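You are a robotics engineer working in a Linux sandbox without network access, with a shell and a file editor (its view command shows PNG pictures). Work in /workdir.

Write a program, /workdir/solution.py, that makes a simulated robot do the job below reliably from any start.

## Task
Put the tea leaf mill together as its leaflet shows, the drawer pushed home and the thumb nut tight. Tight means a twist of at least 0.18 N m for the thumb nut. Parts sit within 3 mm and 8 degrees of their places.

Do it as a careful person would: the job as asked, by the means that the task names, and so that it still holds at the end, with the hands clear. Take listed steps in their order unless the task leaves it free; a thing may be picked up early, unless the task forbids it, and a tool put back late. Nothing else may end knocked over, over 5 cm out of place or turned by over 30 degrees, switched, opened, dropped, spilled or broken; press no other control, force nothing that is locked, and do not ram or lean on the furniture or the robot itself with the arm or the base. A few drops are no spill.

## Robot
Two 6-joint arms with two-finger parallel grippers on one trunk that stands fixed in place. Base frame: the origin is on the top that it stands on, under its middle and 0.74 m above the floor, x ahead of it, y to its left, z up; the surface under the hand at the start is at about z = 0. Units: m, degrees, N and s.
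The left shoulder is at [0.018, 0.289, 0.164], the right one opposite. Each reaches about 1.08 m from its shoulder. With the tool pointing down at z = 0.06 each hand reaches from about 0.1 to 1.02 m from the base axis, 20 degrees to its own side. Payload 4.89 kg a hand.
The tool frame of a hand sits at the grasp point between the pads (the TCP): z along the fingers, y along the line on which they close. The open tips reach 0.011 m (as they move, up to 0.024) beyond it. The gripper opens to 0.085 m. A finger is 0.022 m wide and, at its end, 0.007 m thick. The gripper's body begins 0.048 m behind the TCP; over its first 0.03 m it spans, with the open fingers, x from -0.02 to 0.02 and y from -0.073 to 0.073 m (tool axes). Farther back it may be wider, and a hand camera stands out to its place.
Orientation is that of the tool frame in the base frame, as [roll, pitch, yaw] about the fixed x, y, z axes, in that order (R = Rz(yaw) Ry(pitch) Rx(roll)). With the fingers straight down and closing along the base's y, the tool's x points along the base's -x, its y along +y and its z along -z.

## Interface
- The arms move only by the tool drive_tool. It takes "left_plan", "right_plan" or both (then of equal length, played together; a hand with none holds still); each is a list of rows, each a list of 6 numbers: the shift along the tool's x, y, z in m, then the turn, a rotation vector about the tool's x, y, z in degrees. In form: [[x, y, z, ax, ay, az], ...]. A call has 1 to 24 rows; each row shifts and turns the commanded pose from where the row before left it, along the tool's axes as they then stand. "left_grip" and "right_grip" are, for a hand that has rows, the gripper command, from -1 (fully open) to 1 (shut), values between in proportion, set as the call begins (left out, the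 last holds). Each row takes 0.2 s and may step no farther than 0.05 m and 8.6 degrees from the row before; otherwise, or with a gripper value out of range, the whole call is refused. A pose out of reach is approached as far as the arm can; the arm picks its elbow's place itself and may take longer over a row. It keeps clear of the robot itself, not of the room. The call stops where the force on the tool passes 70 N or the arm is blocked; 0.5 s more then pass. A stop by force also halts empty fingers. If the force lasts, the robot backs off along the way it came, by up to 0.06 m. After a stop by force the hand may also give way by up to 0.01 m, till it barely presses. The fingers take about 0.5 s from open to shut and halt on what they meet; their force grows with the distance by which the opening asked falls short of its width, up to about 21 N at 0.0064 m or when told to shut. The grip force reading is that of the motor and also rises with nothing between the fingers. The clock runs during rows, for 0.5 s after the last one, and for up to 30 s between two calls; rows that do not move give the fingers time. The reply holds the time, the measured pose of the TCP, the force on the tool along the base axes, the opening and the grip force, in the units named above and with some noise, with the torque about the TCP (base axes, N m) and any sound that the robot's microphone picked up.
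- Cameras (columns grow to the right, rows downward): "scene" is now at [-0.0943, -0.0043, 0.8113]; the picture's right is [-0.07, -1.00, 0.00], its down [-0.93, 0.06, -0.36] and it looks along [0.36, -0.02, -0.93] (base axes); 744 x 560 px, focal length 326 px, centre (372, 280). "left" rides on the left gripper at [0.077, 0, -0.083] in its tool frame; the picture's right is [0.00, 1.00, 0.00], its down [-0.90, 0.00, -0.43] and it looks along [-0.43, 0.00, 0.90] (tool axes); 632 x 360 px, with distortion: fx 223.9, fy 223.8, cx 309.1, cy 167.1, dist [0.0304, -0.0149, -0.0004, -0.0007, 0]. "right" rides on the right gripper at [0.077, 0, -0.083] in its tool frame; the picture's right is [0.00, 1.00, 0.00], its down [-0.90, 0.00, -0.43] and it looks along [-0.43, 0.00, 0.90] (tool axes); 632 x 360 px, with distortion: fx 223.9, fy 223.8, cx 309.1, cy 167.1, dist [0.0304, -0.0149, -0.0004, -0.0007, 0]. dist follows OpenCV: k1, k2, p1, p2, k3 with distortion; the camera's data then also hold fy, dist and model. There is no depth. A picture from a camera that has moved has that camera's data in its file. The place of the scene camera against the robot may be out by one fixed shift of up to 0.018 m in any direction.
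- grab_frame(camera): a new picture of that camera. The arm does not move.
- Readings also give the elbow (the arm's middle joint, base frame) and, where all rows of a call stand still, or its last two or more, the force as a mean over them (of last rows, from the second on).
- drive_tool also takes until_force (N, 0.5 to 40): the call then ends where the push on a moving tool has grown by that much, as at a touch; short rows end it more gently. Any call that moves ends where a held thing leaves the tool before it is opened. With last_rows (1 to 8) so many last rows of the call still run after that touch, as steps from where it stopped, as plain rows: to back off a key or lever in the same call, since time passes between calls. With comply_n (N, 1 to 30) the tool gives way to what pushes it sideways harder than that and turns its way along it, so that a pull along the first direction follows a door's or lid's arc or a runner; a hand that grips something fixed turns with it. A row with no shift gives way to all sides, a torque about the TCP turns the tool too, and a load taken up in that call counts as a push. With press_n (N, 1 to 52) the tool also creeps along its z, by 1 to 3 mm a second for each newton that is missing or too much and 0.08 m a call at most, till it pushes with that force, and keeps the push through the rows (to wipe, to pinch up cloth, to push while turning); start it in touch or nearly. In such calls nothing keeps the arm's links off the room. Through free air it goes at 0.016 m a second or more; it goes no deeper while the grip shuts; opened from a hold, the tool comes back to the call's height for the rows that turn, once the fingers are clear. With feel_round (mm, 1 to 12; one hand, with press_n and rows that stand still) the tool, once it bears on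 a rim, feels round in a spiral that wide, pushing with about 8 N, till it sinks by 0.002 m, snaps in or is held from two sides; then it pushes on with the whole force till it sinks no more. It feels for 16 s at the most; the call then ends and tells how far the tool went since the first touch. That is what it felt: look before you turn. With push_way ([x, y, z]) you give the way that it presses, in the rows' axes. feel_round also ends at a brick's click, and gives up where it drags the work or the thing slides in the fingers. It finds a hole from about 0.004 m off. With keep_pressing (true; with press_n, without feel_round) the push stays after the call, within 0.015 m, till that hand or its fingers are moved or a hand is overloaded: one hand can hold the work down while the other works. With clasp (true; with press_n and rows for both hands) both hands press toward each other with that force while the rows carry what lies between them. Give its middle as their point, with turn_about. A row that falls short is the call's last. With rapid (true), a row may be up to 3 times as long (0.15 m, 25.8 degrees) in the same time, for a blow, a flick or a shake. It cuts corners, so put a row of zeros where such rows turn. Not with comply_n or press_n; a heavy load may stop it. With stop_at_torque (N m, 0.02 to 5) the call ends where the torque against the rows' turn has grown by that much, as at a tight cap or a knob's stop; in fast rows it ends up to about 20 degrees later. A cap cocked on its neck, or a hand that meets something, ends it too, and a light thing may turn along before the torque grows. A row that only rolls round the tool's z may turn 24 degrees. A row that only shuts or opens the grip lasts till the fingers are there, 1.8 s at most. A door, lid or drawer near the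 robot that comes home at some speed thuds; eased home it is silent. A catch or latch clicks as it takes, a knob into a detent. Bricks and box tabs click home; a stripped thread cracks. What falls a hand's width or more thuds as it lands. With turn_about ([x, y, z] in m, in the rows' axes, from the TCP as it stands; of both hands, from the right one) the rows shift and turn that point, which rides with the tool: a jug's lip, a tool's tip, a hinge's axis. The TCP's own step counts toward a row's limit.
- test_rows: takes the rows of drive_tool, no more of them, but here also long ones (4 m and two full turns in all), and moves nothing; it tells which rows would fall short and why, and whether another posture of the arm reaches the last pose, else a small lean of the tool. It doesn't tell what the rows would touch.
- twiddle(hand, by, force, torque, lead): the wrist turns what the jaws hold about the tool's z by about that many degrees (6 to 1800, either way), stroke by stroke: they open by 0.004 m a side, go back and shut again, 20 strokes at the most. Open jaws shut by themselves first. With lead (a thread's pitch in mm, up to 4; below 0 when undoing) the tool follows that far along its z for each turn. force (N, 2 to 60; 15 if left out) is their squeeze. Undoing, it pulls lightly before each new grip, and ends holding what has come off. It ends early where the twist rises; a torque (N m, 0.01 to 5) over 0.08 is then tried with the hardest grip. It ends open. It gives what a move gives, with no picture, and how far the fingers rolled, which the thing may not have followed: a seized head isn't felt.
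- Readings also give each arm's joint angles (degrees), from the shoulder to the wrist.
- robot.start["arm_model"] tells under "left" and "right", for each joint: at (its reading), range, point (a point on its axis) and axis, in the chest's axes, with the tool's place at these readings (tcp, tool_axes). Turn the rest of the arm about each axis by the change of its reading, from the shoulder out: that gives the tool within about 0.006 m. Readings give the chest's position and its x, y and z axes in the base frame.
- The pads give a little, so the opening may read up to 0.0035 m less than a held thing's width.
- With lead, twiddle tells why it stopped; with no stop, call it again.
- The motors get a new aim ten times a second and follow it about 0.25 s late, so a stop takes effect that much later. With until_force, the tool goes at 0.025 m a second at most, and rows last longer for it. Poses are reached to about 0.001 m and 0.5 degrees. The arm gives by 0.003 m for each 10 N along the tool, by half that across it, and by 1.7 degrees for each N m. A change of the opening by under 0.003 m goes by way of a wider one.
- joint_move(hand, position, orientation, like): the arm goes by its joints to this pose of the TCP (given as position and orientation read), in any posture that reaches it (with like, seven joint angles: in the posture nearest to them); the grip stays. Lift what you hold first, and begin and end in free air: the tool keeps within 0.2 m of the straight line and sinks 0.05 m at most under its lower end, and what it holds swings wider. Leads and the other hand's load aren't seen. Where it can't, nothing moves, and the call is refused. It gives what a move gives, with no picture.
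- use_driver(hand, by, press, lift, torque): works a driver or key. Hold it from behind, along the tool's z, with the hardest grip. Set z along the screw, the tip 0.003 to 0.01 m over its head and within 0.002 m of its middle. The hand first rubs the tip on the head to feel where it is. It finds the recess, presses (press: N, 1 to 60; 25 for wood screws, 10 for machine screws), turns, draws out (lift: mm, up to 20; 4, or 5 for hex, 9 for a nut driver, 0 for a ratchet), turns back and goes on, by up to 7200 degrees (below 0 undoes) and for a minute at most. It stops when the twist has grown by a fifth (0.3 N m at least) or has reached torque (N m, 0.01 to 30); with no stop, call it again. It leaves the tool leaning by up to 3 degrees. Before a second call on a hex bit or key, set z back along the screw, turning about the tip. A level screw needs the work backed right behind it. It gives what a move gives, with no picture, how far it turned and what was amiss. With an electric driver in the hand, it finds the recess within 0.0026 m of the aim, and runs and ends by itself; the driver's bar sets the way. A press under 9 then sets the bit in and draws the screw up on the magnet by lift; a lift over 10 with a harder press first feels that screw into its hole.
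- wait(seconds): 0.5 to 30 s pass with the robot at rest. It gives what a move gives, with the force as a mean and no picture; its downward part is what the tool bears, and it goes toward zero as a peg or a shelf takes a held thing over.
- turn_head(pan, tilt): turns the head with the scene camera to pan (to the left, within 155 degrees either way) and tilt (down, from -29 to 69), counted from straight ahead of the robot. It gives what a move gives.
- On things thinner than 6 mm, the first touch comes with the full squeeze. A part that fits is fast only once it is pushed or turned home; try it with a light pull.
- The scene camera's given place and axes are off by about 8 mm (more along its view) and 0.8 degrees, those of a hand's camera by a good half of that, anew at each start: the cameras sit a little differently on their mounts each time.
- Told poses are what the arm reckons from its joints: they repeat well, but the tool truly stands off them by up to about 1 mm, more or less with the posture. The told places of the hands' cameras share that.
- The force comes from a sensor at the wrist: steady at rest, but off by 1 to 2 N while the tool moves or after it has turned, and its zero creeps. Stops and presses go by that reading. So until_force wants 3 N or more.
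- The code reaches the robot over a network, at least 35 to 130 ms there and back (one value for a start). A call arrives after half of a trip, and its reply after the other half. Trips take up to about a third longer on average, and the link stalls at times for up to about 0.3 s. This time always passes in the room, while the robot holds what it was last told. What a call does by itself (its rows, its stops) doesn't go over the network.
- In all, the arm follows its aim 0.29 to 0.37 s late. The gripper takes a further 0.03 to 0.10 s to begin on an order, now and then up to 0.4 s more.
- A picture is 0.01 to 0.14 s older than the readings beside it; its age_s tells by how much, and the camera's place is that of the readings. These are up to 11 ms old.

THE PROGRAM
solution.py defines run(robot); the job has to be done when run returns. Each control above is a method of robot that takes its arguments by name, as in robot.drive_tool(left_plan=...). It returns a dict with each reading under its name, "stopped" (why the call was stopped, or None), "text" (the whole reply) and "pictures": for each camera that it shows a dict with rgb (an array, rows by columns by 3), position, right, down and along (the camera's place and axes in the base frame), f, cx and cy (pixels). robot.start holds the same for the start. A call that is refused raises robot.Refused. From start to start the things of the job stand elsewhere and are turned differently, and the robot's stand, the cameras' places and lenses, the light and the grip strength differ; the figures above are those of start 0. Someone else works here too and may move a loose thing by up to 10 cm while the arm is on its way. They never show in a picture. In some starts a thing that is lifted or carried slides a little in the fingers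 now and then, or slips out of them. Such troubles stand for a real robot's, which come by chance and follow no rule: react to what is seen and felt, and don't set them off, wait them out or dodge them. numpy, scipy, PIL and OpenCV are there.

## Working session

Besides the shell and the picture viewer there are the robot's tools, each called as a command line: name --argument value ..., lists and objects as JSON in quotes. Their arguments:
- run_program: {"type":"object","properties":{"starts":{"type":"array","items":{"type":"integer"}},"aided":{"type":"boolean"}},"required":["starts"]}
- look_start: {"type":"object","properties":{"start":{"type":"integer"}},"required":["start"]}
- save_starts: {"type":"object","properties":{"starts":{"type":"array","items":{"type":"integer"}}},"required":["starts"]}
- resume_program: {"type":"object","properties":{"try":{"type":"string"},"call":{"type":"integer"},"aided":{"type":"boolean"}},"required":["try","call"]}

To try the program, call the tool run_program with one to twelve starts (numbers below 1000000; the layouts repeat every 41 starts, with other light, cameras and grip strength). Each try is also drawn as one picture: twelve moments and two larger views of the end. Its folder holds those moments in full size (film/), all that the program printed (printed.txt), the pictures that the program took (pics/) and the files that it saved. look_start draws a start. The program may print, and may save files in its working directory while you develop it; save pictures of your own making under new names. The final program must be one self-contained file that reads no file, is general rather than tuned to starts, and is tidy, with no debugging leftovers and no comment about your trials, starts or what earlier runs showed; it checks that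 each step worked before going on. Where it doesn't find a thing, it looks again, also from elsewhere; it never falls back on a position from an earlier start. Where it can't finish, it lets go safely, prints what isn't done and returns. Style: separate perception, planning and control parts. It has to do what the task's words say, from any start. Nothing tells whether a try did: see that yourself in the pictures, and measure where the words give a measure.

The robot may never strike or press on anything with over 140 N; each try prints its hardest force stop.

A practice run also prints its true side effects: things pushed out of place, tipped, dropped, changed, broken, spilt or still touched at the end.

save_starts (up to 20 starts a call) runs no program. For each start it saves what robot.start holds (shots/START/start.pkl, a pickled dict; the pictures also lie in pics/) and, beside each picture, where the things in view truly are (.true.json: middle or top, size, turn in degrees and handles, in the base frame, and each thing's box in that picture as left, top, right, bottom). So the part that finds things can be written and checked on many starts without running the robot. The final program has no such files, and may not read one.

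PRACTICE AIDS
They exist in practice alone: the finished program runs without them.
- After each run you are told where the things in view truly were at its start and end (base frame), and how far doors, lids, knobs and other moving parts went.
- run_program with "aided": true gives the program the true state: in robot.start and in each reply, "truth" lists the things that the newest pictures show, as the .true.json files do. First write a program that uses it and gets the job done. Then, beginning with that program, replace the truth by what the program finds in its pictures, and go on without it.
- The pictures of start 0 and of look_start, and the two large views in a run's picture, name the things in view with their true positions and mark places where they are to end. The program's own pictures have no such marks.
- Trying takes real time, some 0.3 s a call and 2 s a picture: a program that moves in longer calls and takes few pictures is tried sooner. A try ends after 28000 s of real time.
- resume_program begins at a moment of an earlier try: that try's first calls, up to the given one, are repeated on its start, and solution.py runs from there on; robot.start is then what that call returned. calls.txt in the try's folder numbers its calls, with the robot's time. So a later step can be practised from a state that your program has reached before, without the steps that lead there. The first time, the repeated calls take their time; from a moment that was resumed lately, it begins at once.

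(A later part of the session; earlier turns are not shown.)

```bash
cd /workdir && cat src/d_planning.py
```

```text
# =============================================================================
# Planning
#
# A hand's state is [x, y, z, yaw, tilt]: the TCP, and the tool turned from
# straight down. The camera is on the side opposite to the yaw, and a positive
# tilt lowers it. The yaw is not wrapped, so it tells how the wrist is wound.
# =============================================================================


SIDES = ("right", "left")  # the right hand first: the wall hems the left one in
OTHER = {"left": "right", "right": "left"}


def tool_axes(states):
    """The tool's axes, as columns, for an array of states."""
    ahead, side = heading(states[..., 3]), heading(states[..., 3] + 90)
    tilt = np.radians(states[..., 4:5])
    return np.stack([-ahead * np.cos(tilt) - UP * np.sin(tilt), side,
                     ahead * np.sin(tilt) - UP * np.cos(tilt)], axis=-1)


def tool_frame(state):
    return Frame(state[:3], tool_axes(np.asarray(state, float)))


def shifted(state, shift):
    return np.asarray(state, float) + np.r_[shift, 0.0, 0.0]


def between(a, b, step=0.012, turn=4.0):
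    """States on the straight way from a to b, both included."""
    count = max(np.linalg.norm(b[:3] - a[:3]) / step, np.linalg.norm(b[3:] - a[3:]) / turn)
    return np.linspace(a, b, int(np.ceil(count)) + 1)


def segment_distance(points, a, b):
    along = np.sum((points - a) * (b - a), axis=-1, keepdims=True) / np.sum((b - a) ** 2, axis=-1, keepdims=True)
    return np.linalg.norm(points - a - np.clip(along, 0, 1) * (b - a), axis=-1)


def box_distance(points, low, high):
    out = np.maximum(np.asarray(low) - points, points - np.asarray(high))
    return np.linalg.norm(np.maximum(out, 0), axis=-1) + np.minimum(out.max(axis=-1), 0)


def leaflet_distance(points):
    x, y, z = np.moveaxis(points, -1, 0)
    front = unit(np.array([-LEAFLET_TOP, LEAFLET_LEAN]))
    back = unit(np.array([LEAFLET_TOP, LEAFLET_DEPTH - LEAFLET_LEAN]))
    profile = np.max([front[0] * x + front[1] * z, back[0] * (x - LEAFLET_DEPTH) + back[1] * z,
                      z - LEAFLET_TOP], axis=0)
    beside = np.abs(y) - LEAFLET_HALF_WIDTH
    return np.hypot(np.maximum(profile, 0), np.maximum(beside, 0)) + np.minimum(np.maximum(profile, beside), 0)


def thing_distance(thing, points):
    """From points in a thing's frame to a simple hull of it."""
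    if thing is LEAFLET:
        return leaflet_distance(points) - 0.007
    if thing is MILL:
        return np.min([box_distance(points, (-0.066, -0.066, 0), (0.066, 0.066, 0.012)),
                       box_distance(points, (-0.055, -0.055, 0), (0.055, 0.055, 0.078)),
                       segment_distance(points, UP * 0.08, UP * (SPINDLE_TIP - 0.004)) - 0.005], axis=0)
    if thing.round:
        rim = np.hypot(points[..., 0], points[..., 1])
        return box_distance(np.stack([rim, points[..., 2]], axis=-1), (-1, 0), (thing.radius, thing.height))
    return box_distance(points, *thing.bounds)


def hand_balls(opening):
    """Balls [x, y, z, radius] that cover the fingers, the gripper and its camera, in the tool frame."""
    tip, half = tip_reach(opening), opening / 2
    balls = [(0, 0, z, 0.041) for z in (-0.105, -0.14, -0.175, -0.21)]
    balls += [(-0.038, 0, -0.1, 0.022), (0.055, 0, -0.105, 0.02), (0.084, 0, -0.097, 0.028)]
    for s in (-1, 1):
        balls += [(x, s * (half + 0.0035), tip - z, 0.005) for x in (-0.007, 0.007) for z in (0.005, 0.014)]
        balls += [(0, s * (half + 0.006), tip - 0.028, 0.013), (0, s * (half + 0.008), tip - 0.048, 0.018),
                  (0, s * (0.04 + 0.18 * opening), -0.062, 0.02), (0, s * 0.02, -0.07, 0.022)]
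    return np.array(balls)


def load_balls(part, in_tool):
    """Balls that cover a held part, in the tool frame."""
    low, high = part.bounds
    if part.round:
        radius = min(part.radius, part.height / 2)
        ring = heading(np.arange(0, 360, 45)) * (part.radius - radius) + part.middle
        return np.c_[in_tool(ring), np.full(len(ring), radius * 1.15)]
    radius = (high - low).min() / 2
    grid = itertools.product(*(np.linspace(a + radius, b - radius, int(np.ceil((b - a) / radius / 1.5 - 0.3)))
                               for a, b in zip(low, high)))
    centres = in_tool(list(grid))
    return np.c_[centres, np.full(len(centres), radius * 1.15)]


class Linkage:
    """One arm's links, in the elbow-up posture that it starts in."""

    def __init__(self, model, chest):
        self.base, shoulder, _, elbow, wrist, knuckle, _ = np.array(model["point"]) + chest
        tcp, pointing = np.array(model["tcp"]) + chest, np.array(model["tool_axes"])[2]
        inward = unit(shoulder - self.base)
        self.side = np.sign(self.base[1])
        self.upper_offset, self.fore_offset, self.tool_offset = (np.array([shoulder, elbow, knuckle]) - self.base) @ inward
        self.upper = np.linalg.norm(np.cross(elbow - shoulder, inward))
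        self.fore = np.linalg.norm(wrist - elbow)
        self.tool = (tcp - knuckle) @ pointing
        self.link = np.linalg.norm(tcp - self.tool * pointing - knuckle)
        self.limits = np.delete(model["range"], 2, axis=0)

    def solve(self, states):
        """The joints' slack (degrees; below 0 out of reach) and the links, as (end, end, radius) by name."""
        axes = tool_axes(states)
        pointing = axes[..., 2]
        corner = states[:, :3] - self.tool * pointing
        out = corner - self.base
        span = np.maximum(np.hypot(out[:, 0], out[:, 1]), 1e-6)
        swing = azimuth(out) + self.side * np.degrees(np.arcsin(np.minimum(self.tool_offset / span, 1)))
        ahead, inward = heading(swing), heading(swing - 90 * self.side)
        link = unit(np.cross(inward, pointing)) * self.side
        knuckle = corner - self.link * link
        reach, rise = np.sum((knuckle - self.base) * ahead, axis=1), knuckle[:, 2] - self.base[2]
        far = np.hypot(reach, rise)
        bend = np.arccos(np.clip((far**2 - self.upper**2 - self.fore**2) / (2 * self.upper * self.fore), -1, 1))
        lean = np.arctan2(reach, rise) - np.arctan2(self.fore * np.sin(bend), self.upper + self.fore * np.cos(bend))
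        nod = lean + bend + np.arctan2(link[:, 2], np.sum(link * ahead, axis=1))
        splay = np.degrees(np.arccos(np.clip(np.sum(inward * pointing, axis=1), -1, 1)))
        roll = np.degrees(np.arctan2(np.sum(link * axes[..., 1], axis=1), np.sum(link * -axes[..., 0], axis=1)))
        roll = states[:, 3] - swing + wrap(-roll - states[:, 3] + swing)
        joints = np.c_[-self.side * swing, np.degrees(np.c_[lean, bend, nod]), splay, self.side * roll]
        slack = np.minimum(joints - self.limits[:, 0], self.limits[:, 1] - joints).min(axis=1)
        slack = np.min([slack, np.degrees(bend) - 8, 58 - np.abs(splay - 90),
                        (span - self.tool_offset - 0.025) * 1000], axis=0)
        shoulder = self.base + self.upper_offset * inward
        elbow = shoulder + self.upper * (ahead * np.sin(lean)[:, None] + UP * np.cos(lean)[:, None])
        step = (self.upper_offset - self.fore_offset) * inward
        wrist = knuckle - (self.tool_offset - self.fore_offset) * inward
        base = np.broadcast_to(self.base, shoulder.shape)
        links = {"base": (base * (1, 1, 0), base + 0.02 * UP, 0.063),
                 "shoulder": (base + 0.038 * inward, shoulder + 0.02 * inward, 0.06),
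                 "upper arm": (shoulder, elbow, 0.051),
                 "elbow": (elbow + 0.01 * inward, elbow - step + 0.012 * inward, 0.057),
                 "forearm": (elbow - step, wrist, 0.04),
                 "wrist": (wrist - 0.02 * inward, knuckle, 0.041),
                 "knuckle": (knuckle - 0.01 * link, corner + 0.01 * link, 0.041),
                 "hand": (corner - 0.02 * pointing, corner + 0.13 * pointing, 0.041)}
        return slack, links

    def swing(self, state):
        """The azimuth of the arm's plane, which is the yaw with the wrist at its middle."""
        out = state[:3] - self.tool * tool_axes(state)[:, 2] - self.base
        lead = np.degrees(np.arcsin(min(self.tool_offset / max(np.hypot(*out[:2]), 1e-6), 1)))
        return azimuth(out) + self.side * lead

    def unwound(self, state):
        """The same pose, with the yaw at which the wrist is within half a turn of its middle."""
        state = np.array(state, float)
        swing = self.swing(state)
        state[3] = swing + wrap(state[3] - swing)
        return state


MAST = [(np.array(a), np.array(b), radius) for a, b, radius in (
    ((0.0, 0, 0.0), (0.0, 0, 0.035), 0.056),
    ((0.035, 0, 0.08), (-0.1, 0, 0.085), 0.037),
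    ((-0.01, 0, 0.1), (-0.13, 0, 0.8), 0.018),
    ((-0.11, -0.05, 0.84), (-0.11, 0.05, 0.84), 0.08))]


def arm_capsules(linkage, state):
    """An arm with its hand, as (end, end, radius)."""
    hand = tool_frame(state)
    return [(a[0], b[0], radius) for a, b, radius in linkage.solve(state[None])[1].values()] + [
        (*hand([(0, -0.04, -0.05), (0, 0.04, -0.05)]), 0.04),
        (*hand([(0, -0.04, -0.01), (0, 0.04, -0.01)]), 0.025),
        (*hand([(0, 0, -0.1), (0.084, 0, -0.097)]), 0.03)]


class Space:
    """The room for one hand's moves, with the other arm standing still.

    Gaps are what is left beyond the margins, so any gap of 0 or more will do.
    """

    HAND_MARGIN, LINK_MARGIN = 0.032, 0.042  # from the arms, as the robot itself keeps them
    ROOM_MARGIN = 0.012
    CRUISE_MARGIN, CLOSE_MARGIN = 0.02, 0.003

    def __init__(self, world, linkage, opening, load=None, other_arm=()):
        self.world, self.linkage, self.other_arm = world, linkage, other_arm
        self.balls = hand_balls(opening)
        self.bare = len(self.balls)
        if load is not None:
            self.balls = np.vstack([self.balls, load_balls(*load)])

    def gaps(self, states, close=False, touching=()):
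        """The least gap at each state; close work may go low, and among the things it is touching."""
        return self.all_gaps(states, close, touching).min(axis=1)

    def all_gaps(self, states, close=False, touching=()):
        """A row for each state, a column for each obstacle."""
        states = np.atleast_2d(states)
        slack, links = self.linkage.solve(states)
        hand = states[:, None, :3] + np.einsum("nij,bj->nbi", tool_axes(states), self.balls[:, :3])
        points, radii = [hand], [self.balls[:, 3]]
        for name, count in (("hand", 2), ("knuckle", 4), ("wrist", 4), ("forearm", 10),
                            ("elbow", 4), ("upper arm", 10), ("shoulder", 4)):
            a, b, radius = links[name]
            points.append(np.linspace(a, b, count, axis=1))
            radii.append(np.full(count, radius))
        points, radii = np.concatenate(points, axis=1), np.concatenate(radii)
        held, outer = len(self.balls), len(self.balls) + 6
        apart = np.full(len(radii), self.LINK_MARGIN)
        apart[:held], apart[self.bare:held] = self.HAND_MARGIN, self.CLOSE_MARGIN

        def least(distances, margins):
            return (distances - (radii + margins)[:distances.shape[1]]).min(axis=1)

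        gaps = [(slack - 3) / 300, least(self.world.wall - points[..., 1], self.ROOM_MARGIN)]
        gaps += [least(segment_distance(points, a, b) - radius, self.ROOM_MARGIN) for a, b, radius in MAST]
        gaps += [least(segment_distance(points, a, b) - radius, apart) for a, b, radius in self.other_arm]
        for name, count in (("base", outer), ("shoulder", outer), ("upper arm", outer), ("forearm", self.bare)):
            a, b, radius = links[name]
            gaps.append(least(segment_distance(points[:, :count], a[:, None], b[:, None]) - radius, apart))
        gaps.append(least(hand[:, :7, 2], 0.008) if close else least(hand[..., 2], self.world.floor))
        for thing, place in self.world.everything().items():
            if thing not in touching:
                reach = points if thing in (MILL, LEAFLET) else hand
                gaps.append(least(thing_distance(thing, place.local(reach)),
                                  self.CLOSE_MARGIN if close else self.CRUISE_MARGIN))
        return np.transpose(gaps)

    def route(self, start, goal, tries=250):
        """The corners of a clear way from start to goal, or None. It comes no nearer to a thing than its ends do."""
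        if self.gaps(goal, close=True, touching=(MILL, *STEPS))[0] < -0.004:
            return None
        bars = np.minimum(self.all_gaps([start, goal]).min(axis=0), 0) - 0.001

        def clear(a, b):
            return (self.all_gaps(between(a, b)) >= bars).all()

        def length(a, b):
            return max(np.linalg.norm(b[:3] - a[:3]), np.linalg.norm(b[3:] - a[3:]) / 300)

        if clear(start, goal):
            return [goal]
        for height in (max(start[2], goal[2]), 0.25, 0.29, 0.35):
            way = [start, *(np.r_[s[:2], max(s[2], height), s[3:]] for s in (start, goal)), goal]
            if all(clear(a, b) for a, b in zip(way, way[1:])):
                return self._shorten(way, clear)
        random = np.random.default_rng(0)
        trees = ([[start]], [[goal]])
        for attempt in range(tries):
            near = (start, goal)[attempt % 2] + random.normal(0, (0.08, 0.08, 0.05, 25, 8), (12, 5))
            far = random.uniform((0.1, -0.5, 0.12, min(start[3], goal[3]) - 40, 0),
                                 (0.55, 0.5, 0.42, max(start[3], goal[3]) + 40, 0), (12, 5))
            samples = near if attempt % 3 else far
            for sample in samples[(self.all_gaps(samples) >= bars).all(axis=1)][:1]:
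                joined = []
                for tree in trees:
                    nearest = sorted(tree, key=lambda way: length(way[-1], sample))[:3]
                    way = next((way for way in nearest if clear(way[-1], sample)), None)
                    if way is not None:
                        tree.append(way + [sample])
                        joined.append(way)
                if len(joined) == 2:
                    return self._shorten(joined[0] + [sample] + joined[1][::-1], clear)
        return None

    @staticmethod
    def _shorten(way, clear):
        corners, at = [], 0
        while at < len(way) - 1:
            at = next((k for k in range(len(way) - 1, at + 1, -1) if clear(way[at], way[k])), at + 1)
            corners.append(way[at])
        return corners


CAMERA_IN_TOOL = np.array([0.077, 0.0, -0.083])
CLEAR_SIGHT = unit(np.array([-0.2, 0.0, 1.0]))  # from the camera, well clear of the fingers
ALL_YAWS = np.arange(0, 360, 15.0)


def viewing_state(target, yaw, tilt, distance):
    axes = tool_axes(np.array([0, 0, 0, yaw, tilt], float))
    return np.r_[target - axes @ (CAMERA_IN_TOOL + distance * CLEAR_SIGHT), yaw, tilt]


def holding_state(hold, place, yaw, tilt):
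    """The state that puts the pads on the hold. Tilted pads meet it near their lowest corner."""
    across, _, pointing = tool_axes(np.array([0, 0, 0, yaw, tilt], float)).T
    tip = place(hold.point) - 0.0066 * np.clip(tilt / 30, -1, 1) * across * (1, 1, 0) + 0.011 * abs(across[2]) * UP
    return np.r_[tip - tip_reach(hold.width) * pointing, yaw, tilt]


def placing_state(in_tool, goal, yaw=None):
    """The state that stands a held thing upright at the goal; a round one may have any yaw."""
    up = in_tool.R[:, 2]
    tilt = np.degrees(np.arctan2(-up[0], -up[2]))
    if yaw is None:
        yaw = goal.yaw - (tool_frame([0, 0, 0, 0, tilt]) * in_tool).yaw
    return np.r_[goal.p - tool_frame([0, 0, 0, yaw, tilt])(in_tool.p), yaw, tilt]


def backed_off(state, distance):
    return shifted(state, -distance * tool_axes(state)[:, 2])


def gape(hold):
    """The opening with which the fingers go round a hold."""
    return min(hold.width + 0.024, FULL_OPENING)


@dataclass
class Choice:
    """A way for one hand (states, the first of them reached through free air), and a rest for the other."""

    side: str
    way: np.ndarray
    rest: np.ndarray
    score: float


@dataclass
class Grasp:
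    """How a thing is to be taken up and, unless it is then to be fitted, where it is to go."""

    hold: Hold
    choice: Choice
    in_tool: Frame
    spot: Frame = None


class Planner:
    """Chooses among ways for the hands."""

    ENOUGH = 0.015  # a gap beyond this is no better
    DRAWER_OUT, DRAWER_RELEASE = -0.105, -0.080  # along the mill's y: the drawer before its slot; the TCP as it lets go

    def __init__(self, world, linkages, states):
        self.world, self.linkages = world, linkages
        self.states = states  # tells a hand's present state

    def imagining(self, moved):
        """A planner for the world with some things elsewhere, or (at None) taken away."""
        places = {**self.world.places, **moved}
        places = {thing: place for thing, place in places.items() if place is not None}
        return Planner(replace(self.world, places=places), self.linkages, self.states)

    def space(self, side, opening, load=None, rest=None):
        other = OTHER[side]
        rest = self.states(other) if rest is None else rest
        return Space(self.world, self.linkages[side], opening, load, arm_capsules(self.linkages[other], rest))

    def rests(self, side):
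        """States in which an idle arm may wait, swung to all sides."""
        linkage = self.linkages[side]
        options = []
        for swing in linkage.side * np.array([0, 15, 30, 45, 65, 90, 125, -30, -60, -85]):
            foot = linkage.base * (1, 1, 0) + linkage.tool_offset * heading(swing - 90 * linkage.side)
            options.append([[*(foot + reach * heading(swing) + z * UP), swing, 0] for reach, z in
                            ((0.62, 0.45), (0.48, 0.5), (0.34, 0.45), (0.34, 0.62), (0.26, 0.7))])
        options = np.array(options)
        clear = Space(self.world, linkage, FULL_OPENING).gaps(options.reshape(-1, 5)).reshape(len(options), -1) >= 0
        clear &= (options[..., 0] > -0.25) & (options[..., 0] < 0.72) & (options[..., 1] > -0.8)
        return [states[fine.argmax()] for states, fine in zip(options, clear) if fine.any()]

    def choose(self, side, ways, opening, load=None, close=True, touching=(), costs=0.0):
        """The clearest of the ways, less its cost, or None where none is clear."""
        linkage, other = self.linkages[side], OTHER[side]
        ways = np.array(ways, float)
        for way in ways:
            way[:, 3] += linkage.unwound(way[0])[3] - way[0, 3]
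        costs = costs + 1e-5 * np.abs(ways[:, 0, 3] - self.states(side)[3])

        def scores(space, among):
            gaps = space.gaps(ways[among].reshape(-1, 5), close, touching).reshape(len(among), -1).min(axis=1)
            return np.where(gaps >= 0, np.minimum(gaps, self.ENOUGH) - costs[among], -np.inf)

        among = np.arange(len(ways))
        alone = scores(Space(self.world, linkage, opening, load), among)
        if alone.max() == -np.inf:
            return None
        best, bar = None, -np.inf
        for count, rest in enumerate([self.states(other), *self.rests(other)]):
            bother = 0.006 + 0.0002 * count if count else 0.0
            among = among[alone[among] - bother > bar]
            if not len(among):
                break
            together = scores(self.space(side, opening, load, rest), among) - bother
            if together.max() > bar:
                bar = together.max()
                best = Choice(side, ways[among[together.argmax()]], rest, bar)
        return best

    def view(self, side, target, yaw, tilt, distance, opening=FULL_OPENING, load=None):
        """A state from which the camera sees the target, as near to this yaw and tilt as may be."""
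        turns = list(itertools.product(np.arange(-180, 180, 20), (0, -15, 15), (0, 0.05)))
        ways = [[viewing_state(target, yaw + turn, tilt + lean, distance + back)] for turn, lean, back in turns]
        costs = np.abs(turns) @ (2e-4, 4e-4, 0.1)
        return self.choose(side, ways, opening, load, close=False, costs=costs)

    def grasps(self, side, thing, holds):
        """Clear grasps of a thing where it stands, the best liked first."""
        place = self.world.places[thing]
        for hold in holds:
            for tilt, yaws in itertools.product(hold.tilts, [[place.yaw + yaw] for yaw in hold.yaws] or [ALL_YAWS]):
                grips = [holding_state(hold, place, yaw, tilt) for yaw in yaws]
                ways = [[backed_off(grip, back) for back in (0.1, 0.05, 0.025, 0)] for grip in grips]
                choice = self.choose(side, ways, gape(hold), touching=(thing,))
                if choice:
                    yield Grasp(hold, choice, tool_frame(choice.way[-1]).inverse() * place)

    def fitting(self, side, part, width, in_tool):
        """The way that brings a held part to its seat."""
        if part is DRAWER:
            mill = self.world.places[MILL]
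            out = placing_state(in_tool, mill * Frame((0, self.DRAWER_OUT, part.seat[2] + 0.0015)))
            inside = shifted(out, mill.R[:, 1] * (self.DRAWER_RELEASE - mill.local(out[:3])[1]))
            ways = [[shifted(out, UP * 0.1), shifted(out, UP * 0.05), out, inside]]
        else:
            seat, rise = self.world.seat(part), SPINDLE_TIP + 0.025 - part.seat[2]
            seated = [placing_state(in_tool, seat, yaw) for yaw in (ALL_YAWS if part.round else [None])]
            ways = [[shifted(state, UP * rise), shifted(state, UP * rise / 2), state] for state in seated]
            if part is NUT:
                swing = self.linkages[side].swing(seated[0])
                ways = [[*way, *(np.r_[way[-1][:3], swing + turn, 0] for turn in range(-150, 151, 30))]
                        for way in [[shifted(state, UP * rise), state]
                                    for state in [placing_state(in_tool, seat, swing)]]]
        return self.choose(side, ways, min(width + 0.016, FULL_OPENING), (part, in_tool),
                           touching=(MILL, part, *self.world.fitted))

    def setting_down(self, side, part, width, in_tool, spot):
        down = [placing_state(in_tool, spot, yaw) for yaw in (ALL_YAWS if part.round else [None])]
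        ways = [[shifted(state, UP * 0.08), shifted(state, UP * 0.04), state] for state in down]
        return self.choose(side, ways, min(width + 0.016, FULL_OPENING), (part, in_tool), touching=(part,))

    def direct(self, part):
        """A grasp from which the part can be fitted, or None."""
        for side in SIDES:
            for grasp in self.grasps(side, part, part.holds):
                if self.fitting(side, part, grasp.hold.width, grasp.in_tool):
                    return grasp
        return None

    def fittable(self, part):
        """Whether there is room at the mill to fit the part, wherever it comes from."""
        for side, hold in itertools.product(SIDES, part.holds):
            for tilt, yaw in itertools.product(hold.tilts, hold.yaws or (0,)):
                if self.fitting(side, part, hold.width, tool_frame(holding_state(hold, Frame(), yaw, tilt)).inverse()):
                    return True
        return False

    def free_spots(self, part):
        """Places on the table with room round them, those near the part and the middle first."""
        spots = np.array(list(itertools.product(np.arange(0.16, 0.5, 0.035), np.arange(-0.35, 0.36, 0.035), [0.01])))
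        room = [thing_distance(thing, place.local(spots)) for thing, place in self.world.places.items()
                if thing is not part]
        room += [np.linalg.norm((spots - linkage.base)[:, :2], axis=1) - 0.22 for linkage in self.linkages.values()]
        spots = spots[np.min(room, axis=0) > part.radius + 0.035] * (1, 1, 0)
        far = np.linalg.norm(spots - self.world.places[part].p, axis=1) + 0.7 * np.linalg.norm(spots - (0.3, 0, 0), axis=1)
        return spots[np.argsort(far)]

    def relay(self, part):
        """A grasp that takes the part from an awkward place to one from which it can be fitted, or None."""
        yaw = self.world.places[part].yaw
        grasps = [grasp for side in SIDES for grasp in itertools.islice(self.grasps(side, part, part.spare_holds), 3)]
        grasps.sort(key=lambda grasp: (grasp.choice.side != SIDES[0]) * 0.01 - min(grasp.choice.score, 0.008))
        for point in self.free_spots(part)[:25] if grasps else ():
            for turn in (0,) if part.round else (0, 45, -45, 90, -90, 135, -135, 180):
                spot = Frame.upright(*point, yaw + turn) * Frame(-part.middle * (1, 1, 0))
                grasp = next((grasp for grasp in grasps if self.setting_down(
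                    grasp.choice.side, part, grasp.hold.width, grasp.in_tool, spot)), None)
                again = grasp and self.imagining({part: spot}).direct(part)
                if again and again.choice.score > 0.004:
                    return replace(grasp, spot=spot)
        return None

    def mill_move(self, parts):
        """The way that turns the mill by its spindle, and shifts it a little if need be, till these parts can be fitted."""
        mill, hold = self.world.places[MILL], MILL.holds[0]
        shifts = [np.zeros(3), *(heading(np.arange(0, 360, 45)) * 0.035)]
        moves = sorted(itertools.product((0, 25, -25, 50, -50, 80, -80, 110, -110, 145, -145, 180, -180), shifts),
                       key=lambda move: abs(move[0]) + 2000 * np.linalg.norm(move[1]))
        for turn, shift in moves[1:]:
            steps = np.linspace(0, 1, 3 + abs(turn) // 12)
            places = [Frame.upright(*(mill.p + shift * k), mill.yaw + turn * k) for k in steps]
            there = self.imagining({MILL: places[-1]})
            if not self._mill_passes(places) or not all(there.fittable(part) for part in parts):
                continue
            ways = []
            for yaw in ALL_YAWS:
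                grips = [holding_state(hold, place, yaw + turn * k, 0) for place, k in zip(places, steps)]
                ways.append([shifted(grips[0], UP * 0.08), *grips, shifted(grips[-1], UP * 0.08)])
            for side in SIDES:
                choice = self.choose(side, ways, gape(hold), touching=(MILL, *self.world.fitted))
                if choice:
                    return choice
        return None

    def _mill_passes(self, places):
        corners = np.array(square(0.066, 0.012))
        outline = np.concatenate([np.linspace(a, b, 12) for a, b in zip(corners, np.roll(corners, 1, axis=0))])
        points = np.array([place(outline) for place in places])
        gaps = [thing_distance(thing, place.local(points)) for thing, place in self.world.places.items()
                if thing is not MILL]
        gaps += [segment_distance(points, a, b) - radius for a, b, radius in MAST]
        gaps = np.min(gaps, axis=(0, 2))
        return gaps.min() >= min(0.008, gaps[0] - 0.001)
```

```bash
cd /workdir && cat src/e_control.py dev/x_aid.py dev/data.py dev/t_find.py dev/build.py
```

```text
# =============================================================================
# Control
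# =============================================================================


class Stopped(Exception):
    """A move through free air did not get to its end."""


class Link:
    """Calls the robot and keeps its newest readings."""

    def __init__(self, robot):
        self.robot, self.readings = robot, robot.start

    def call(self, control, **arguments):
        self.readings = getattr(self.robot, control)(**arguments)
        return self.readings


class Arm:
    """Moves one hand along straight ways, by touch where asked."""

    MAX_ROWS = 24
    LAST_STEP = 0.002  # a short last row ends a move calmly and exactly
    STILL = [0.0] * 6

    def __init__(self, link, side, linkage):
        self.link, self.side, self.linkage = link, side, linkage

    def reading(self, name):
        return self.link.readings[f"{self.side}_{name}"]

    @property
    def opening(self):
        return self.reading("opening")

    @property
    def frame(self):
        return Frame(self.reading("position"),
                     Rotation.from_euler("xyz", self.reading("orientation"), degrees=True).as_matrix())

    @property
    def state(self):
        frame = self.frame
        yaw = azimuth(frame.R[:, 1]) - 90
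        tilt = np.degrees(np.arctan2(frame.R[:, 2] @ heading(yaw), -frame.R[2, 2]))
        return self.linkage.unwound([*frame.p, yaw, tilt])

    def drive(self, rows, **options):
        if "grip" in options:
            options[f"{self.side}_grip"] = options.pop("grip")
        return self.link.call("drive_tool", **{f"{self.side}_plan": rows}, **options)

    def rows_to(self, goal, step=0.04):
        states = between(self.state, np.asarray(goal, float), step, turn=8.0)
        before = states[max(len(states) - 2, 0)]
        left = max(np.linalg.norm((goal - before)[:3]), np.linalg.norm((goal - before)[3:]) / 400)
        if left > 1.5 * self.LAST_STEP:
            states = np.insert(states, -1, goal + (before - goal) * self.LAST_STEP / left, axis=0)
        frames = [self.frame] + [tool_frame(state) for state in states[1:]]
        steps = [a.inverse() * b for a, b in zip(frames, frames[1:])]
        return [[*map(float, s.p), *map(float, Rotation.from_matrix(s.R).as_rotvec(degrees=True))]
                for s in steps] or [self.STILL]

    def move(self, goal, step=0.04):
        """Goes straight to the state through free air."""
        for _ in range(4):
            rows = self.rows_to(goal, step)
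            stopped = self.drive(rows[:self.MAX_ROWS])["stopped"]
            if stopped:
                raise Stopped(stopped)
            if len(rows) <= self.MAX_ROWS:
                break
        miss = self.state - goal
        if np.linalg.norm(miss[:3]) > 0.007 or np.abs(miss[3:]).max() > 2:
            raise Stopped("the arm fell short")

    def feel(self, shift, force=4.0):
        """Goes slowly by this shift; tells whether it met something on the way."""
        rows = self.rows_to(shifted(self.state, shift), step=0.005)
        return bool(self.drive(rows[:self.MAX_ROWS], until_force=force)["stopped"])

    def open(self, opening=FULL_OPENING):
        command = float(np.interp(opening, [0.0, 0.0177, 0.0297, 0.0423, 0.0552, 0.0683, 0.085],
                                  [1.0, 0.6, 0.3, 0.0, -0.3, -0.6, -1.0]))
        self.drive([self.STILL] * 2, grip=command)

    def shut(self):
        self.drive([self.STILL] * 3, grip=1.0)


class Hands:
    """Brings the two hands about the room, each out of the other's way."""

    def __init__(self, link, world):
        model, chest = link.readings["arm_model"], np.array(link.readings["chest position"])
        linkages = {side: Linkage(model[side], chest) for side in SIDES}
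        self.arms = {side: Arm(link, side, linkages[side]) for side in SIDES}
        self.planner = Planner(world, linkages, lambda side: self.arms[side].state)
        self.loads = dict.fromkeys(SIDES)  # what each hand holds, as (part, its frame in the tool's)

    def route(self, side, goal, tries=250):
        arm = self.arms[side]
        space = self.planner.space(side, arm.opening, self.loads[side])
        return space.route(arm.state, arm.linkage.unwound(goal), tries)

    def travel(self, side, goal, tries=250):
        """Goes to the state by a clear way; tells whether there was one."""
        corners = self.route(side, goal, tries)
        for corner in corners or ():
            self.arms[side].move(corner, 0.025 if self.loads[side] else 0.04)
        return corners is not None

    def retire(self, side, other_state=None):
        """Takes a hand up to a rest that leaves room for the other arm in this state."""
        space = self.planner.space(side, self.arms[side].opening, self.loads[side], other_state)
        return any(space.gaps(rest)[0] >= 0 and self.travel(side, rest, 60) for rest in self.planner.rests(side))

    def reach(self, choice):
        """Clears the other arm away and goes to the first state of the chosen way."""
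        other = OTHER[choice.side]
        if np.linalg.norm(self.arms[other].state[:3] - choice.rest[:3]) > 0.01:
            if not (self.travel(other, choice.rest, 30)
                    or self.retire(choice.side, choice.rest) and self.travel(other, choice.rest)):
                raise Stopped("no clear way for the idle arm")
        if not self.travel(choice.side, choice.way[0]):
            raise Stopped("no clear way")
import pickle,time
BYNAME={p.name:p for p in STEPS}; BYNAME['leaflet']=LEAFLET; BYNAME['leaf mill base']=MILL
def true_place(th):
    c=np.array(th['centre']); n=th['name']
    F=Frame.upright(c[0],c[1],th['foot_top_z'][0],th['yaw'])
    if n=='leaflet': return Frame.upright(c[0],c[1],0,th['yaw']+90)*Frame((-0.0965,0,0))
    if n=='powder drawer': return F*Frame((0,0.0105,0))
    if n=='mill crank': return F*Frame((-0.0365,0,0))
    return F
class Lab:
    def __init__(s,robot):
        s.robot=robot; s.link=Link(robot); st=robot.start
        if 'arm_model' not in st: st['arm_model']=pickle.load(open('/workdir/shots/0/start.pkl','rb'))['arm_model']
        s.world=World(); s.hands=Hands(s.link,s.world); s.arms=s.hands.arms; s.planner=s.hands.planner; s.T={}; s.note(st)
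    def note(s,r):
        for th in r.get('truth',[]):
            s.T[th['name']]=th; t=BYNAME[th['name']]
            if t not in s.world.fitted and not any(l and l[0] is t for l in s.hands.loads.values()): s.world.places[t]=true_place(th)
    def shot(s,cam,name=None):
        r=s.robot.grab_frame(camera=cam); s.note(r)
        if name: pickle.dump(dict(side=cam,pic=dict(r['pictures'][cam]),last={k:v for k,v in s.link.readings.items() if k!='pictures'},truth=r.get('truth'),known=dict(s.T)),open(name+'.pkl','wb'))
    def tell(s,*names):
        for n in names:
            th=s.T[n]; F=true_place(th); M=s.world.places[MILL]
            print('   TRUE',n,np.round(F.p*1000,1),th['yaw'],th['tilt'],'in mill',np.round(M.local(F.p)*1000,1),round(wrap(th['yaw']-M.yaw)))
    def brief(s,a,tag=''):
        r=s.link.readings; h=a.side
        print('  ',tag,'t',r['t'],np.round(a.state*[1e3,1e3,1e3,1,1],1),'F',r[h+'_force'],'M',r[h+'_moment'],r[h+'_opening'],r[h+'_gripper_force'],(r['stopped'] or '')[:260],{k:v for k,v in r.items() if not k.startswith(('left','right','chest','head')) and k not in('t','text','stopped','truth','pictures')} or '')
from truth import *
from mont import mont
import glob,os
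_m=load('/workdir/shots/0/start.pkl'); LINK={h:Linkage(_m['arm_model'][h],np.array(_m['chest position'])) for h in SIDES}
class _L: pass
def view_of(f,offset=None):
    d=load(f); side=d.get('side','right'); l=_L(); l.readings=d['last']; arms={h:Arm(l,h,LINK[h]) for h in SIDES}
    caps=[*MAST,*arm_capsules(LINK[side],arms[side].state)[:6],*arm_capsules(LINK[OTHER[side]],arms[OTHER[side]].state)]
    v=View(d['pic'],arms[side].frame,arms[side].opening,caps,offset); v.side=side; v.name=f[5:-4]
    T={**d.get('known',{}),**{t['name']:t for t in d['truth'] or []}}
    v.truth={BYNAME[n]:true_place(t) for n,t in T.items()}; v.raw={BYNAME[n]:t for n,t in T.items()}; v.inview=[BYNAME[t['name']] for t in d['truth'] or []]
    return v
RUNS=sorted(glob.glob('runs/014_*'),key=lambda p:int(p.split('start')[1]))
def bgr(v,g=0.7): return (255*(v.rgb[...,::-1]/255.)**g).astype(np.uint8).copy()
def crop(v,shape,place,others=(),size=300,pad=12,dots=True,tag=''):
    P,N=outline(v,Body(shape,place),[Body(shape,place),*others],2.0); uv=v.project(place(P)); all_=v.project(place(shape.vertices))
    c=(all_.min(0)+all_.max(0))/2; r=(all_.max(0)-all_.min(0)).max()/2+pad; k=size/(2*r)
    A=np.array([[k,0,size/2-k*c[0]],[0,k,size/2-k*c[1]]]); im=cv2.warpAffine(bgr(v),A,(size,size),flags=cv2.INTER_CUBIC)
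    if len(P) and dots:
        o,s=edges_near(v,uv,N,1.5)
        for p,oo,ss in zip(uv@A[:,:2].T+A[:,2],o,s): cv2.circle(im,tuple(int(round(x)) for x in p),1,(0,255,0) if ss>2.5 and abs(oo)<.9 else (0,0,255),-1)
    cv2.putText(im,tag,(3,12),0,0.4,(0,255,255),1)
    return im
def tw(F): return np.r_[F.p*1000,Rotation.from_matrix(F.R).as_rotvec(degrees=True)]
from data import *
import time,sys
ORDER=(MILL,DRAWER,HOPPER,LID,RING,CRANK,CONE,NUT)
for r in RUNS[int(sys.argv[1])::2]:
    s=int(r.split('start')[1])
    V=[view_of(f) for f in sorted(glob.glob(r+'/survey*.pkl'))]
    Bd=np.array([v.table_bounds() for v in V]); table=np.array([Bd[:,0].min(0),Bd[:,1].max(0)]); t0=time.time()
    lf=find_leaflet(V); print(r,'leaflet',tw(V[0].truth[LEAFLET].inverse()*lf.place)[[0,1,5]].round(1),'c%.2f s%.2f n%d %.1fs'%(lf.colour,lf.support,lf.points,time.time()-t0))
    for v in V+[view_of(f) for f in sorted(glob.glob(r+'/cal*.pkl'))]:
        t0=time.time(); S=Search(v,table,[Body(LEAFLET.shape,lf.place)]); out=[]
        for t in ORDER:
            b=S.find(t,t.shape); txt=t.name.split()[-1]
            if b:
                e=np.linalg.norm((b.place.p-v.truth[t].p)[:2])*1000; y=wrap(b.place.yaw-v.truth[t].yaw) if t is not MILL else wrap(4*(b.place.yaw-v.truth[t].yaw))/4
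                txt+=' %s%.0f q%.2f%s'%('' if e<20 else 'XXX',e,b.quality,'' if t.round or abs(y)<3 else ' YYY%.0f'%y); S.explain(b)
                if t is MILL: sg=slot_signs(v,b.place*Frame.upright(0,0,0,90*round(wrap(v.truth[t].yaw-b.place.yaw)/90)))
            else: txt+=' -- vis%.1f'%S.colour(t.shape,v.truth[t])[1]
            out.append(txt)
        print('  ',v.name.split('/')[1][-5:],'%.1fs'%(time.time()-t0),' | '.join(out),' '.join('%d:%.1f/%.2f'%(k,*x) for k,x in enumerate(sg) if x[0]))
import sys,glob
parts=sorted(glob.glob('/workdir/src/[a-z]_*.py'))
src=''.join(open(p).read() for p in parts)
open('/workdir/dev/sol.py','w').write(src)
if len(sys.argv)>1:
    extra=''.join('\n\n'+open(a).read() for a in sys.argv[1:] if a!='final')
    open('/workdir/solution.py','w').write(src+extra)
```

```bash
cd /workdir && cat dev/truth.py dev/mont.py dev/show.py dev/x_c1.py dev/x_c2.py dev/x_e1.py dev/x_e2.py dev/x_e3.py dev/t_cal.py dev/feas.py; ls runs/014_start1 runs/010_start17 runs/012_start17
```

```text
from sol import *
import pickle,json
np.set_printoptions(suppress=True,precision=3,linewidth=200)
def load(p): return pickle.load(open(p,'rb'))
BYNAME={p.name:p for p in STEPS}; BYNAME['leaflet']=LEAFLET; BYNAME['leaf mill base']=MILL
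def true_place(th):
    c=np.array(th['centre']); n=th['name']
    F=Frame.upright(c[0],c[1],th['foot_top_z'][0],th['yaw'])
    if n=='leaflet': return Frame.upright(c[0],c[1],0,th['yaw']+90)*Frame((-0.0965,0,0))
    if n=='powder drawer': return F*Frame((0,0.0105,0))
    if n=='mill crank': return F*Frame((-0.0365,0,0))
    return F
def true_world(things):
    w=World()
    for th in things: w.places[BYNAME[th['name']]]=true_place(th)
    return w
def shot_things(s):
    T={}
    for c in('scene','left','right'):
        for th in json.load(open(f'/workdir/shots/{s}/pics/000_{c}.true.json'))['things']: T[th['name']]=th
    return list(T.values())
EDGES={int(k):min((0.5,0.55,0.6,0.7),key=lambda e:abs(e-v)) for k,v in json.load(open('/workdir/dev/edges.json')).items()}; EDGES[18]=0.7
def setup(s):
    d=load(f'/workdir/shots/{s}/start.pkl'); w=true_world(shot_things(s)); w.wall=EDGES[s]+0.02
    L={h:Linkage(d['arm_model'][h],np.array(d['chest position'])) for h in('left','right')}
    S={'left':np.array([0.68,0.29,0.45,0,0]),'right':np.array([0.68,-0.29,0.45,0,0])}
    return w,Planner(w,L,S.get),S
import cv2,numpy as np,sys
def mont(ims,cols,out='/workdir/m.png'):
    h=max(i.shape[0] for i in ims); w=max(i.shape[1] for i in ims)
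    ims=[cv2.copyMakeBorder(i,0,h-i.shape[0],0,w-i.shape[1],0) for i in ims]
    while len(ims)%cols: ims.append(np.zeros_like(ims[0]))
    cv2.imwrite(out,np.vstack([np.hstack(ims[i:i+cols]) for i in range(0,len(ims),cols)]))
import sys,pickle,glob,cv2
from mont import mont
k=float(sys.argv[1]); cols=int(sys.argv[2])
fs=[f for a in sys.argv[3:] for f in sorted(glob.glob(a))]
ims=[]
for f in fs:
    im=cv2.resize(pickle.load(open(f,'rb'))['pic']['rgb'][...,::-1],None,fx=k,fy=k,interpolation=cv2.INTER_AREA if k<1 else cv2.INTER_CUBIC).copy()
    cv2.putText(im,f[5:-4],(4,14),0,0.45,(0,255,255),1); ims.append(im)
mont(ims,cols)
def run(robot):
    np.set_printoptions(suppress=True)
    L=Lab(robot); W=L.world; H=L.hands; P=L.planner
    far=max(max(a[1],b[1])+r for a,b,r in arm_capsules(L.arms['left'].linkage,L.arms['left'].state)); W.wall=max(W.wall,far+0.015); print('wall',W.wall)
    for s in SIDES:
        a=L.arms[s]; g=a.state; g[2]=0.44; a.move(g)
    for s,y in(('left',0.25),('right',-0.25)):
        print(H.travel(s,np.array([0.36,y,0.46,0,-20])))
    for s in SIDES: L.shot(s,'survey_'+s)
    M=W.places[MILL]
    for k,(yaw,tilt) in enumerate(((0,-25),(90,-10),(-90,-10),(0,20))):
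        c=P.view('right',M((0,0,0.08)),yaw,tilt,0.28); print('cal',c and np.round(c.way,3))
        if c:
            try: H.reach(c); L.shot('right','cal%d'%k)
            except Stopped as e: print('STOPPED',e)
    for part in STEPS:
        if part not in W.places: print('missing',part.name); continue
        g=next((g for side in SIDES for g in P.grasps(side,part,part.holds)),None) or next((g for side in SIDES for g in P.grasps(side,part,part.spare_holds)),None)
        print(part.name,g and (g.choice.side,np.round(g.choice.way[0],3)),L.link.readings['t'])
        if not g: continue
        try: H.reach(g.choice); L.shot(g.choice.side,'hover_'+part.name.split()[-1])
        except Stopped as e: print('STOPPED',e)
import json
def run(robot):
    np.set_printoptions(suppress=True)
    L=Lab(robot); W=L.world; H=L.hands; P=L.planner
    s=9 if L.arms['right'].state[1]>0.3 else 28
    for c in('scene','left','right'):
        L.note({'truth':json.load(open(f'/workdir/shots/{s}/pics/000_{c}.true.json'))['things']})
    W.wall=0.7003 if s==9 else 0.52
    part=CONE if s==9 else NUT
    for h,a in L.arms.items(): print(h,np.round(a.state,3),a.reading('joint angles'))
    orig=Arm.drive
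    def drive(self,rows,**o):
        print(self.side,'TEST',robot.test_rows(**{self.side+'_plan':rows})['text'][:700])
        r=orig(self,rows,**o); print(r['text'][:200],'\n  ->',np.round(self.state,3),self.reading('joint angles')); return r
    Arm.drive=drive
    g=next((g for side in SIDES for g in P.grasps(side,part,part.holds)),None)
    print(g.choice)
    try: H.reach(g.choice)
    except Stopped as e: print('STOPPED',e)
    L.shot('scene','scene')
def run(robot):
    np.set_printoptions(suppress=True)
    L=Lab(robot); W=L.world; W.wall=0.52; a=L.arms['right']; l=L.arms['left']
    L.go(l,[0.5,0.32,0.45,0,0])
    def best(states,opening,touch):
        S=[a.linkage.unwound(x) for x in states]; sp=L.space(a,opening)
        g=[min(sp.gaps([x,shifted(x,UP*0.04),shifted(x,UP*0.09)],True,touch).min(),0.03)-abs(x[3]-a.state[3])*1e-5 for x in S]
        i=int(np.argmax(g)); print('   best gap',round(g[i],3),np.round(S[i],3)); return S[i]
    def pick(part,tilt):
        print('PICK',part.name); op=min(part.width+0.026,0.085)
        for k in range(2):
            P=W.loose[part]
            yaws=np.arange(0,360,15) if part.round else [P.yaw+y for y in part.grip_yaws]
            g=best([grip_state(part,P,y,tilt) for y in yaws],op,(part,))
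            L.go(a,shifted(g,UP*0.09)); L.shot('right','%s_hover%d'%(part.name[-4:],k))
            if np.linalg.norm(W.loose[part].p-P.p)<0.002: break
        a.open(op); a.move(shifted(g,UP*0.035)); print(a.feel(g[:3]-a.state[:3])); L.brief(a,'down'); L.shot('right',part.name[-4:]+'_down')
        a.shut(); L.brief(a,'shut'); held=a.frame.inverse()*W.loose[part]
        a.move(shifted(g,UP*0.09)); L.brief(a,'lift'); L.shot('right',part.name[-4:]+'_held'); L.tell(part.name); del W.loose[part]
        return held
    def put(part,tilt,held,above=0.0):
        S=W.seat(part); yaws=np.arange(0,360,15) if part.round else [S.yaw+y for y in part.grip_yaws]
        g=best([shifted(grip_state(part,S,y,tilt),UP*above) for y in yaws],part.width+0.01,(part,MILL))
        up=SPINDLE_TIP+0.012-part.seat[2]-above
        L.go(a,shifted(g,UP*(up+0.02)),(part,held)); a.move(shifted(g,UP*up)); L.shot('right',part.name[-4:]+'_over'); L.tell(part.name,'leaf mill base')
        print(a.feel(-UP*(up+(0.003 if not above else 0)))); L.brief(a,'lowered'); print('   short by',np.round((a.state-g)[:3]*1000,1))
        if a.state[2]-g[2]>0.003 and part is not NUT:
            a.drive([a.STILL]*2,press_n=6,feel_round=3,push_way=[float(v) for v in -a.frame.R[2]]); L.brief(a,'feel'); print(L.link.readings['text'][-400:]); print('   short by',np.round((a.state-g)[:3]*1000,1))
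        L.shot('right',part.name[-4:]+'_in'); L.tell(part.name,'leaf mill base')
        if part is NUT:
            for k in range(3):
                L.link.call('twiddle',hand='right',by=1800,force=15,torque=0.25,lead=1.0); L.brief(a,'twiddle'); print(L.link.readings['text'][:700]); L.shot('right'); L.tell(part.name,'leaf mill base')
                if L.link.readings['stopped']: break
        a.open(part.width+0.012); L.brief(a,'open'); W.fitted.append(part)
        a.move(shifted(g,UP*(up+0.01))); L.shot('right',part.name[-4:]+'_done'); L.tell(part.name,'leaf mill base')
    for part,tilt,above in((CONE,-32,0.006),(RING,-32,0),(HOPPER,0,0),(LID,0,0),(CRANK,0,0),(NUT,0,0)):
        for k in range(3):
            try:
                held=pick(part,tilt); put(part,tilt,held,above); break
            except Stopped as e:
                print('STOPPED',e); L.brief(a); a.open(); a.move(np.r_[a.state[:2],0.3,a.state[3],-25]); L.shot('scene'); L.shot('right'); L.tell(part.name)
                if L.T[part.name]['tilt']>5: return
def run(robot):
    np.set_printoptions(suppress=True)
    L=Lab(robot); W=L.world; W.wall=0.52; a=L.arms['right']; l=L.arms['left']
    L.go(l,[0.5,0.32,0.45,0,0]); M='leaf mill base'
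    want={-98:180,-55:30}[round(W.mill.p[1]*1000)]; tilt={180:0,30:-32}[want]
    turn=wrap(want-W.mill.yaw)
    g=a.linkage.unwound([*W.mill.p[:2],0.135,45-turn/2,0])
    L.go(a,shifted(g,UP*0.08)); L.shot('right'); g[:2]=W.mill.p[:2]; a.open(0.04); a.move(shifted(g,UP*0.08)); a.move(g); L.brief(a,'at spindle'); L.shot('right','spindle'); a.shut(); L.brief(a,'shut')
    a.move(shifted(g,UP*0.011)); L.link.call('wait',seconds=0.5); L.brief(a,'lifted'); print(a.reading('mean force')); L.shot('right'); L.tell(M)
    a.move(shifted(g,UP*0.006)+[0,0,0,turn,0]); L.brief(a,'turned'); L.shot('right'); L.tell(M)
    a.move(shifted(g,-UP*0.004)+[0,0,0,turn,0],0.003); L.brief(a,'set'); a.open(0.04); a.move(shifted(a.state,UP*0.08)); L.shot('right'); L.tell(M)
    part=DRAWER; gy=90 if tilt==0 else -90
    for k in range(2):
        P=W.loose[part]; g=a.linkage.unwound(grip_state(part,P,P.yaw+gy,tilt)); print('gap',L.space(a,0.085).gaps([g,shifted(g,UP*0.09)],True,(part,)))
        L.go(a,shifted(g,UP*0.09)); L.shot('right','drawer_hover')
    a.open(); a.move(shifted(g,UP*0.035)); a.feel(g[:3]-a.state[:3]); L.shot('right','drawer_down'); a.shut(); L.brief(a,'shut'); held=a.frame.inverse()*P
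    a.move(shifted(g,UP*0.09)); L.shot('right','drawer_held'); L.tell(part.name); del W.loose[part]
    out=W.mill*Frame((0,-0.1,0.0145)); g=a.linkage.unwound(grip_state(part,out,out.yaw+gy,tilt)); inward=W.mill.R[:,1]
    print('gap',L.space(a,0.056,(part,held)).gaps([g,shifted(g,UP*0.09),shifted(g,inward*0.05)],True,(part,)),g)
    L.go(a,shifted(g,UP*0.12),(part,held)); L.shot('right','drawer_over'); L.tell(part.name); a.move(shifted(g,UP*0.02)); a.feel(g[:3]-a.state[:3]); L.shot('right','drawer_front'); L.tell(part.name,M)
    a.feel(inward*0.05); L.brief(a,'in'); L.shot('right','drawer_half'); L.tell(part.name,M)
    a.open(0.072); L.shot('right'); L.tell(part.name)
    a.move(shifted(g,-inward*(0.003 if not tilt else 0.008))); a.shut(); L.shot('right','drawer_push0'); L.tell(part.name)
    for f in (3,5):
        a.feel(inward*0.06,f); L.brief(a,'push'); print(np.round(W.mill.local(a.state[:3])*1000,1)); L.shot('right','drawer_push%d'%f); L.tell(part.name,M)
    a.move(shifted(a.state,-inward*0.015)); a.open(); a.move(shifted(a.state,UP*0.1)); L.shot('right','drawer_done'); L.tell(part.name,M)
def run(robot):
    np.set_printoptions(suppress=True,precision=2,linewidth=200)
    L=Lab(robot); a=L.arms['right']; l=L.arms['left']
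    L.go(l,[0.5,0.32,0.45,0,0])
    C=[a.frame]; cur=[a.state]
    def go(states,**k):
        F=[C[0]]+[tool_frame(s) for s in states]; st=[p.inverse()*q for p,q in zip(F,F[1:])]
        a.drive([[*map(float,s.p),*map(float,Rotation.from_matrix(s.R).as_rotvec(degrees=True))] for s in st],**k); C[0]=F[-1]; cur[0]=np.array(states[-1])
        return err()
    def err():
        m=a.frame; return np.r_[(m.p-C[0].p)*1000,Rotation.from_matrix(m.R@C[0].R.T).as_rotvec(degrees=True)]
    rng=np.random.default_rng(0); out={}
    for i in range(7):
        g=np.array([rng.uniform(.22,.33),rng.uniform(-.15,.1),0.32,rng.uniform(20,120),rng.choice([0,-32])])
        rec=lambda k,e: out.setdefault(k,[]).append(e)
        rec('long',go(between(cur[0],g,0.04,8)[1:])); rec('still',go([g,g]))
        for d in (0.001,0.002,0.004,0.008):
            g=shifted(g,[*rng.normal(0,0.0005,2),-d]); rec('step%g'%d,go([g]))
        S=between(g,shifted(g,-UP*0.03),0.005)[1:]; rec('feel',go(S,until_force=10)); g=S[-1]; rec('feel still',go([g,g]))
        S=between(g,shifted(g,-UP*0.012),0.002)[1:]; rec('slow',go(S)); g=S[-1]
        g2=shifted(g,[0.0005,0,0]); rec('updown',go([shifted(g2,UP*0.004),g2]))
        rec('turn',go([g2+[0,0,0,2,2],g2]))
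    for k,v in out.items():
        v=np.array(v); print('%-11s'%k,'mean',v.mean(0),'sd',v.std(0),'max',np.abs(v).max(0))
    pickle.dump(out,open('err.pkl','wb'))
from data import *
import time
ims=[]; OFF={}
for r in RUNS:
    V=[view_of(f) for f in sorted(glob.glob(r+'/cal*.pkl'))]; M=V[0].truth[MILL]; t0=time.time()
    off=Frame(); place=M
    for k in range(2):
        f=fit_edges(V,MILL.shape,place,(10,10,0.3,0,0,3),reach=0.012 if k==0 else 0.004,mount_slack=(6,6,6,1,1,1)); off=off*f.offset; place=f.place
        for v in V: v.aim(off)
    print(r,'off',tw(off),'mill',tw(M.inverse()*f.place),round(f.support,2),f.points,[round(v.grain,2) for v in V][:2],round(time.time()-t0,1))
    OFF[r]=off
    if len(ims)<24: ims+=[crop(v,MILL.shape,f.place,tag=v.name) for v in V]
pickle.dump(OFF,open('dev/off.pkl','wb')); mont(ims,6)
from truth import *
import time,sys
def goto(P,S,c,load=None,opening=0.06):
    o=OTHER[c.side]; msg=''
    if np.abs(c.rest-S[o]).max()>1e-6:
        if P.space(o,0.085).route(S[o],c.rest) is None: msg+='(no route for rest)'
        S[o]=c.rest
    if P.space(c.side,opening,load).route(S[c.side],c.way[0]) is None: msg+='(no route)'
    S[c.side]=c.way[0]; return msg
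for s in ([int(a) for a in sys.argv[2:]] or range(int(sys.argv[1]),40,2)):
    w,P,S=setup(s); t0=time.time(); out=[]
    for th in STEPS:
        if th not in w.places: continue
        t1=time.time(); m=''
        todo=[p for p in STEPS if p not in w.fitted]
        if th is DRAWER and not all(P.fittable(p) for p in todo):
            bad=[p.name for p in todo if not P.fittable(p)]
            c=P.mill_move(todo)
            if not c: out.append('MILL STUCK '+str(bad)); break
            m+=goto(P,S,c); d=c.way[-1]-c.way[0]; M=w.places[MILL]; w.places[MILL]=Frame.upright(*(M.p+d[:3]),M.yaw+d[3]); S[c.side]=c.way[-1]
            m+='mill[%s %s %d %dmm]'%(','.join(b.split()[-1] for b in bad),c.side[0],d[3],np.linalg.norm(d[:3])*1000)
        g=P.direct(th)
        if not g:
            r=P.relay(th)
            if not r: out.append(th.name+' STUCK'); del w.places[th]; continue
            m+=goto(P,S,r.choice); c=P.setting_down(r.choice.side,th,r.hold.width,r.in_tool,r.spot); del w.places[th]; m+=goto(P,S,c,(th,r.in_tool)); w.places[th]=r.spot; m+='relay[%s %d]'%(r.choice.side[0],r.choice.way[0][4]); g=P.direct(th)
        m+=goto(P,S,g.choice); del w.places[th]; c=P.fitting(g.choice.side,th,g.hold.width,g.in_tool); m+=goto(P,S,c,(th,g.in_tool)); w.fitted.append(th)
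        if g.choice.side=='left': m+='LEFT'
        if m or time.time()-t1>3: out.append('%s:%s %.0fs'%(th.name.split()[-1],m,time.time()-t1))
    print(s,' | '.join(out),flush=True)
runs/010_start17:
 lid_done.pkl
 lid_down.pkl
 lid_held.pkl
 lid_hover0.pkl
 lid_in.pkl
 lid_over.pkl
 nut_done.pkl
 nut_down.pkl
 nut_held.pkl
 nut_hover0.pkl
 nut_in.pkl
 nut_over.pkl
calls.txt
cone_done.pkl
cone_down.pkl
cone_held.pkl
cone_hover0.pkl
cone_in.pkl
cone_over.pkl
film
film.png
pics
pper_done.pkl
pper_down.pkl
pper_held.pkl
pper_hover0.pkl
pper_in.pkl
pper_over.pkl
printed.txt
rank_done.pkl
rank_down.pkl
rank_held.pkl
rank_hover0.pkl
rank_in.pkl
rank_over.pkl
ring_done.pkl
ring_down.pkl
ring_held.pkl
ring_hover0.pkl
ring_in.pkl
ring_over.pkl
solution.py

runs/012_start17:
calls.txt
drawer_done.pkl
drawer_down.pkl
drawer_front.pkl
drawer_half.pkl
drawer_held.pkl
drawer_hover.pkl
drawer_over.pkl
drawer_push0.pkl
drawer_push3.pkl
drawer_push5.pkl
film
film.png
pics
printed.txt
solution.py
spindle.pkl

runs/014_start1:
cal0.pkl
cal1.pkl
cal2.pkl
cal3.pkl
calls.txt
film
film.png
hover_cone.pkl
hover_crank.pkl
hover_drawer.pkl
hover_hopper.pkl
hover_lid.pkl
hover_nut.pkl
hover_ring.pkl
pics
printed.txt
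solution.py
survey_left.pkl
survey_right.pkl
```

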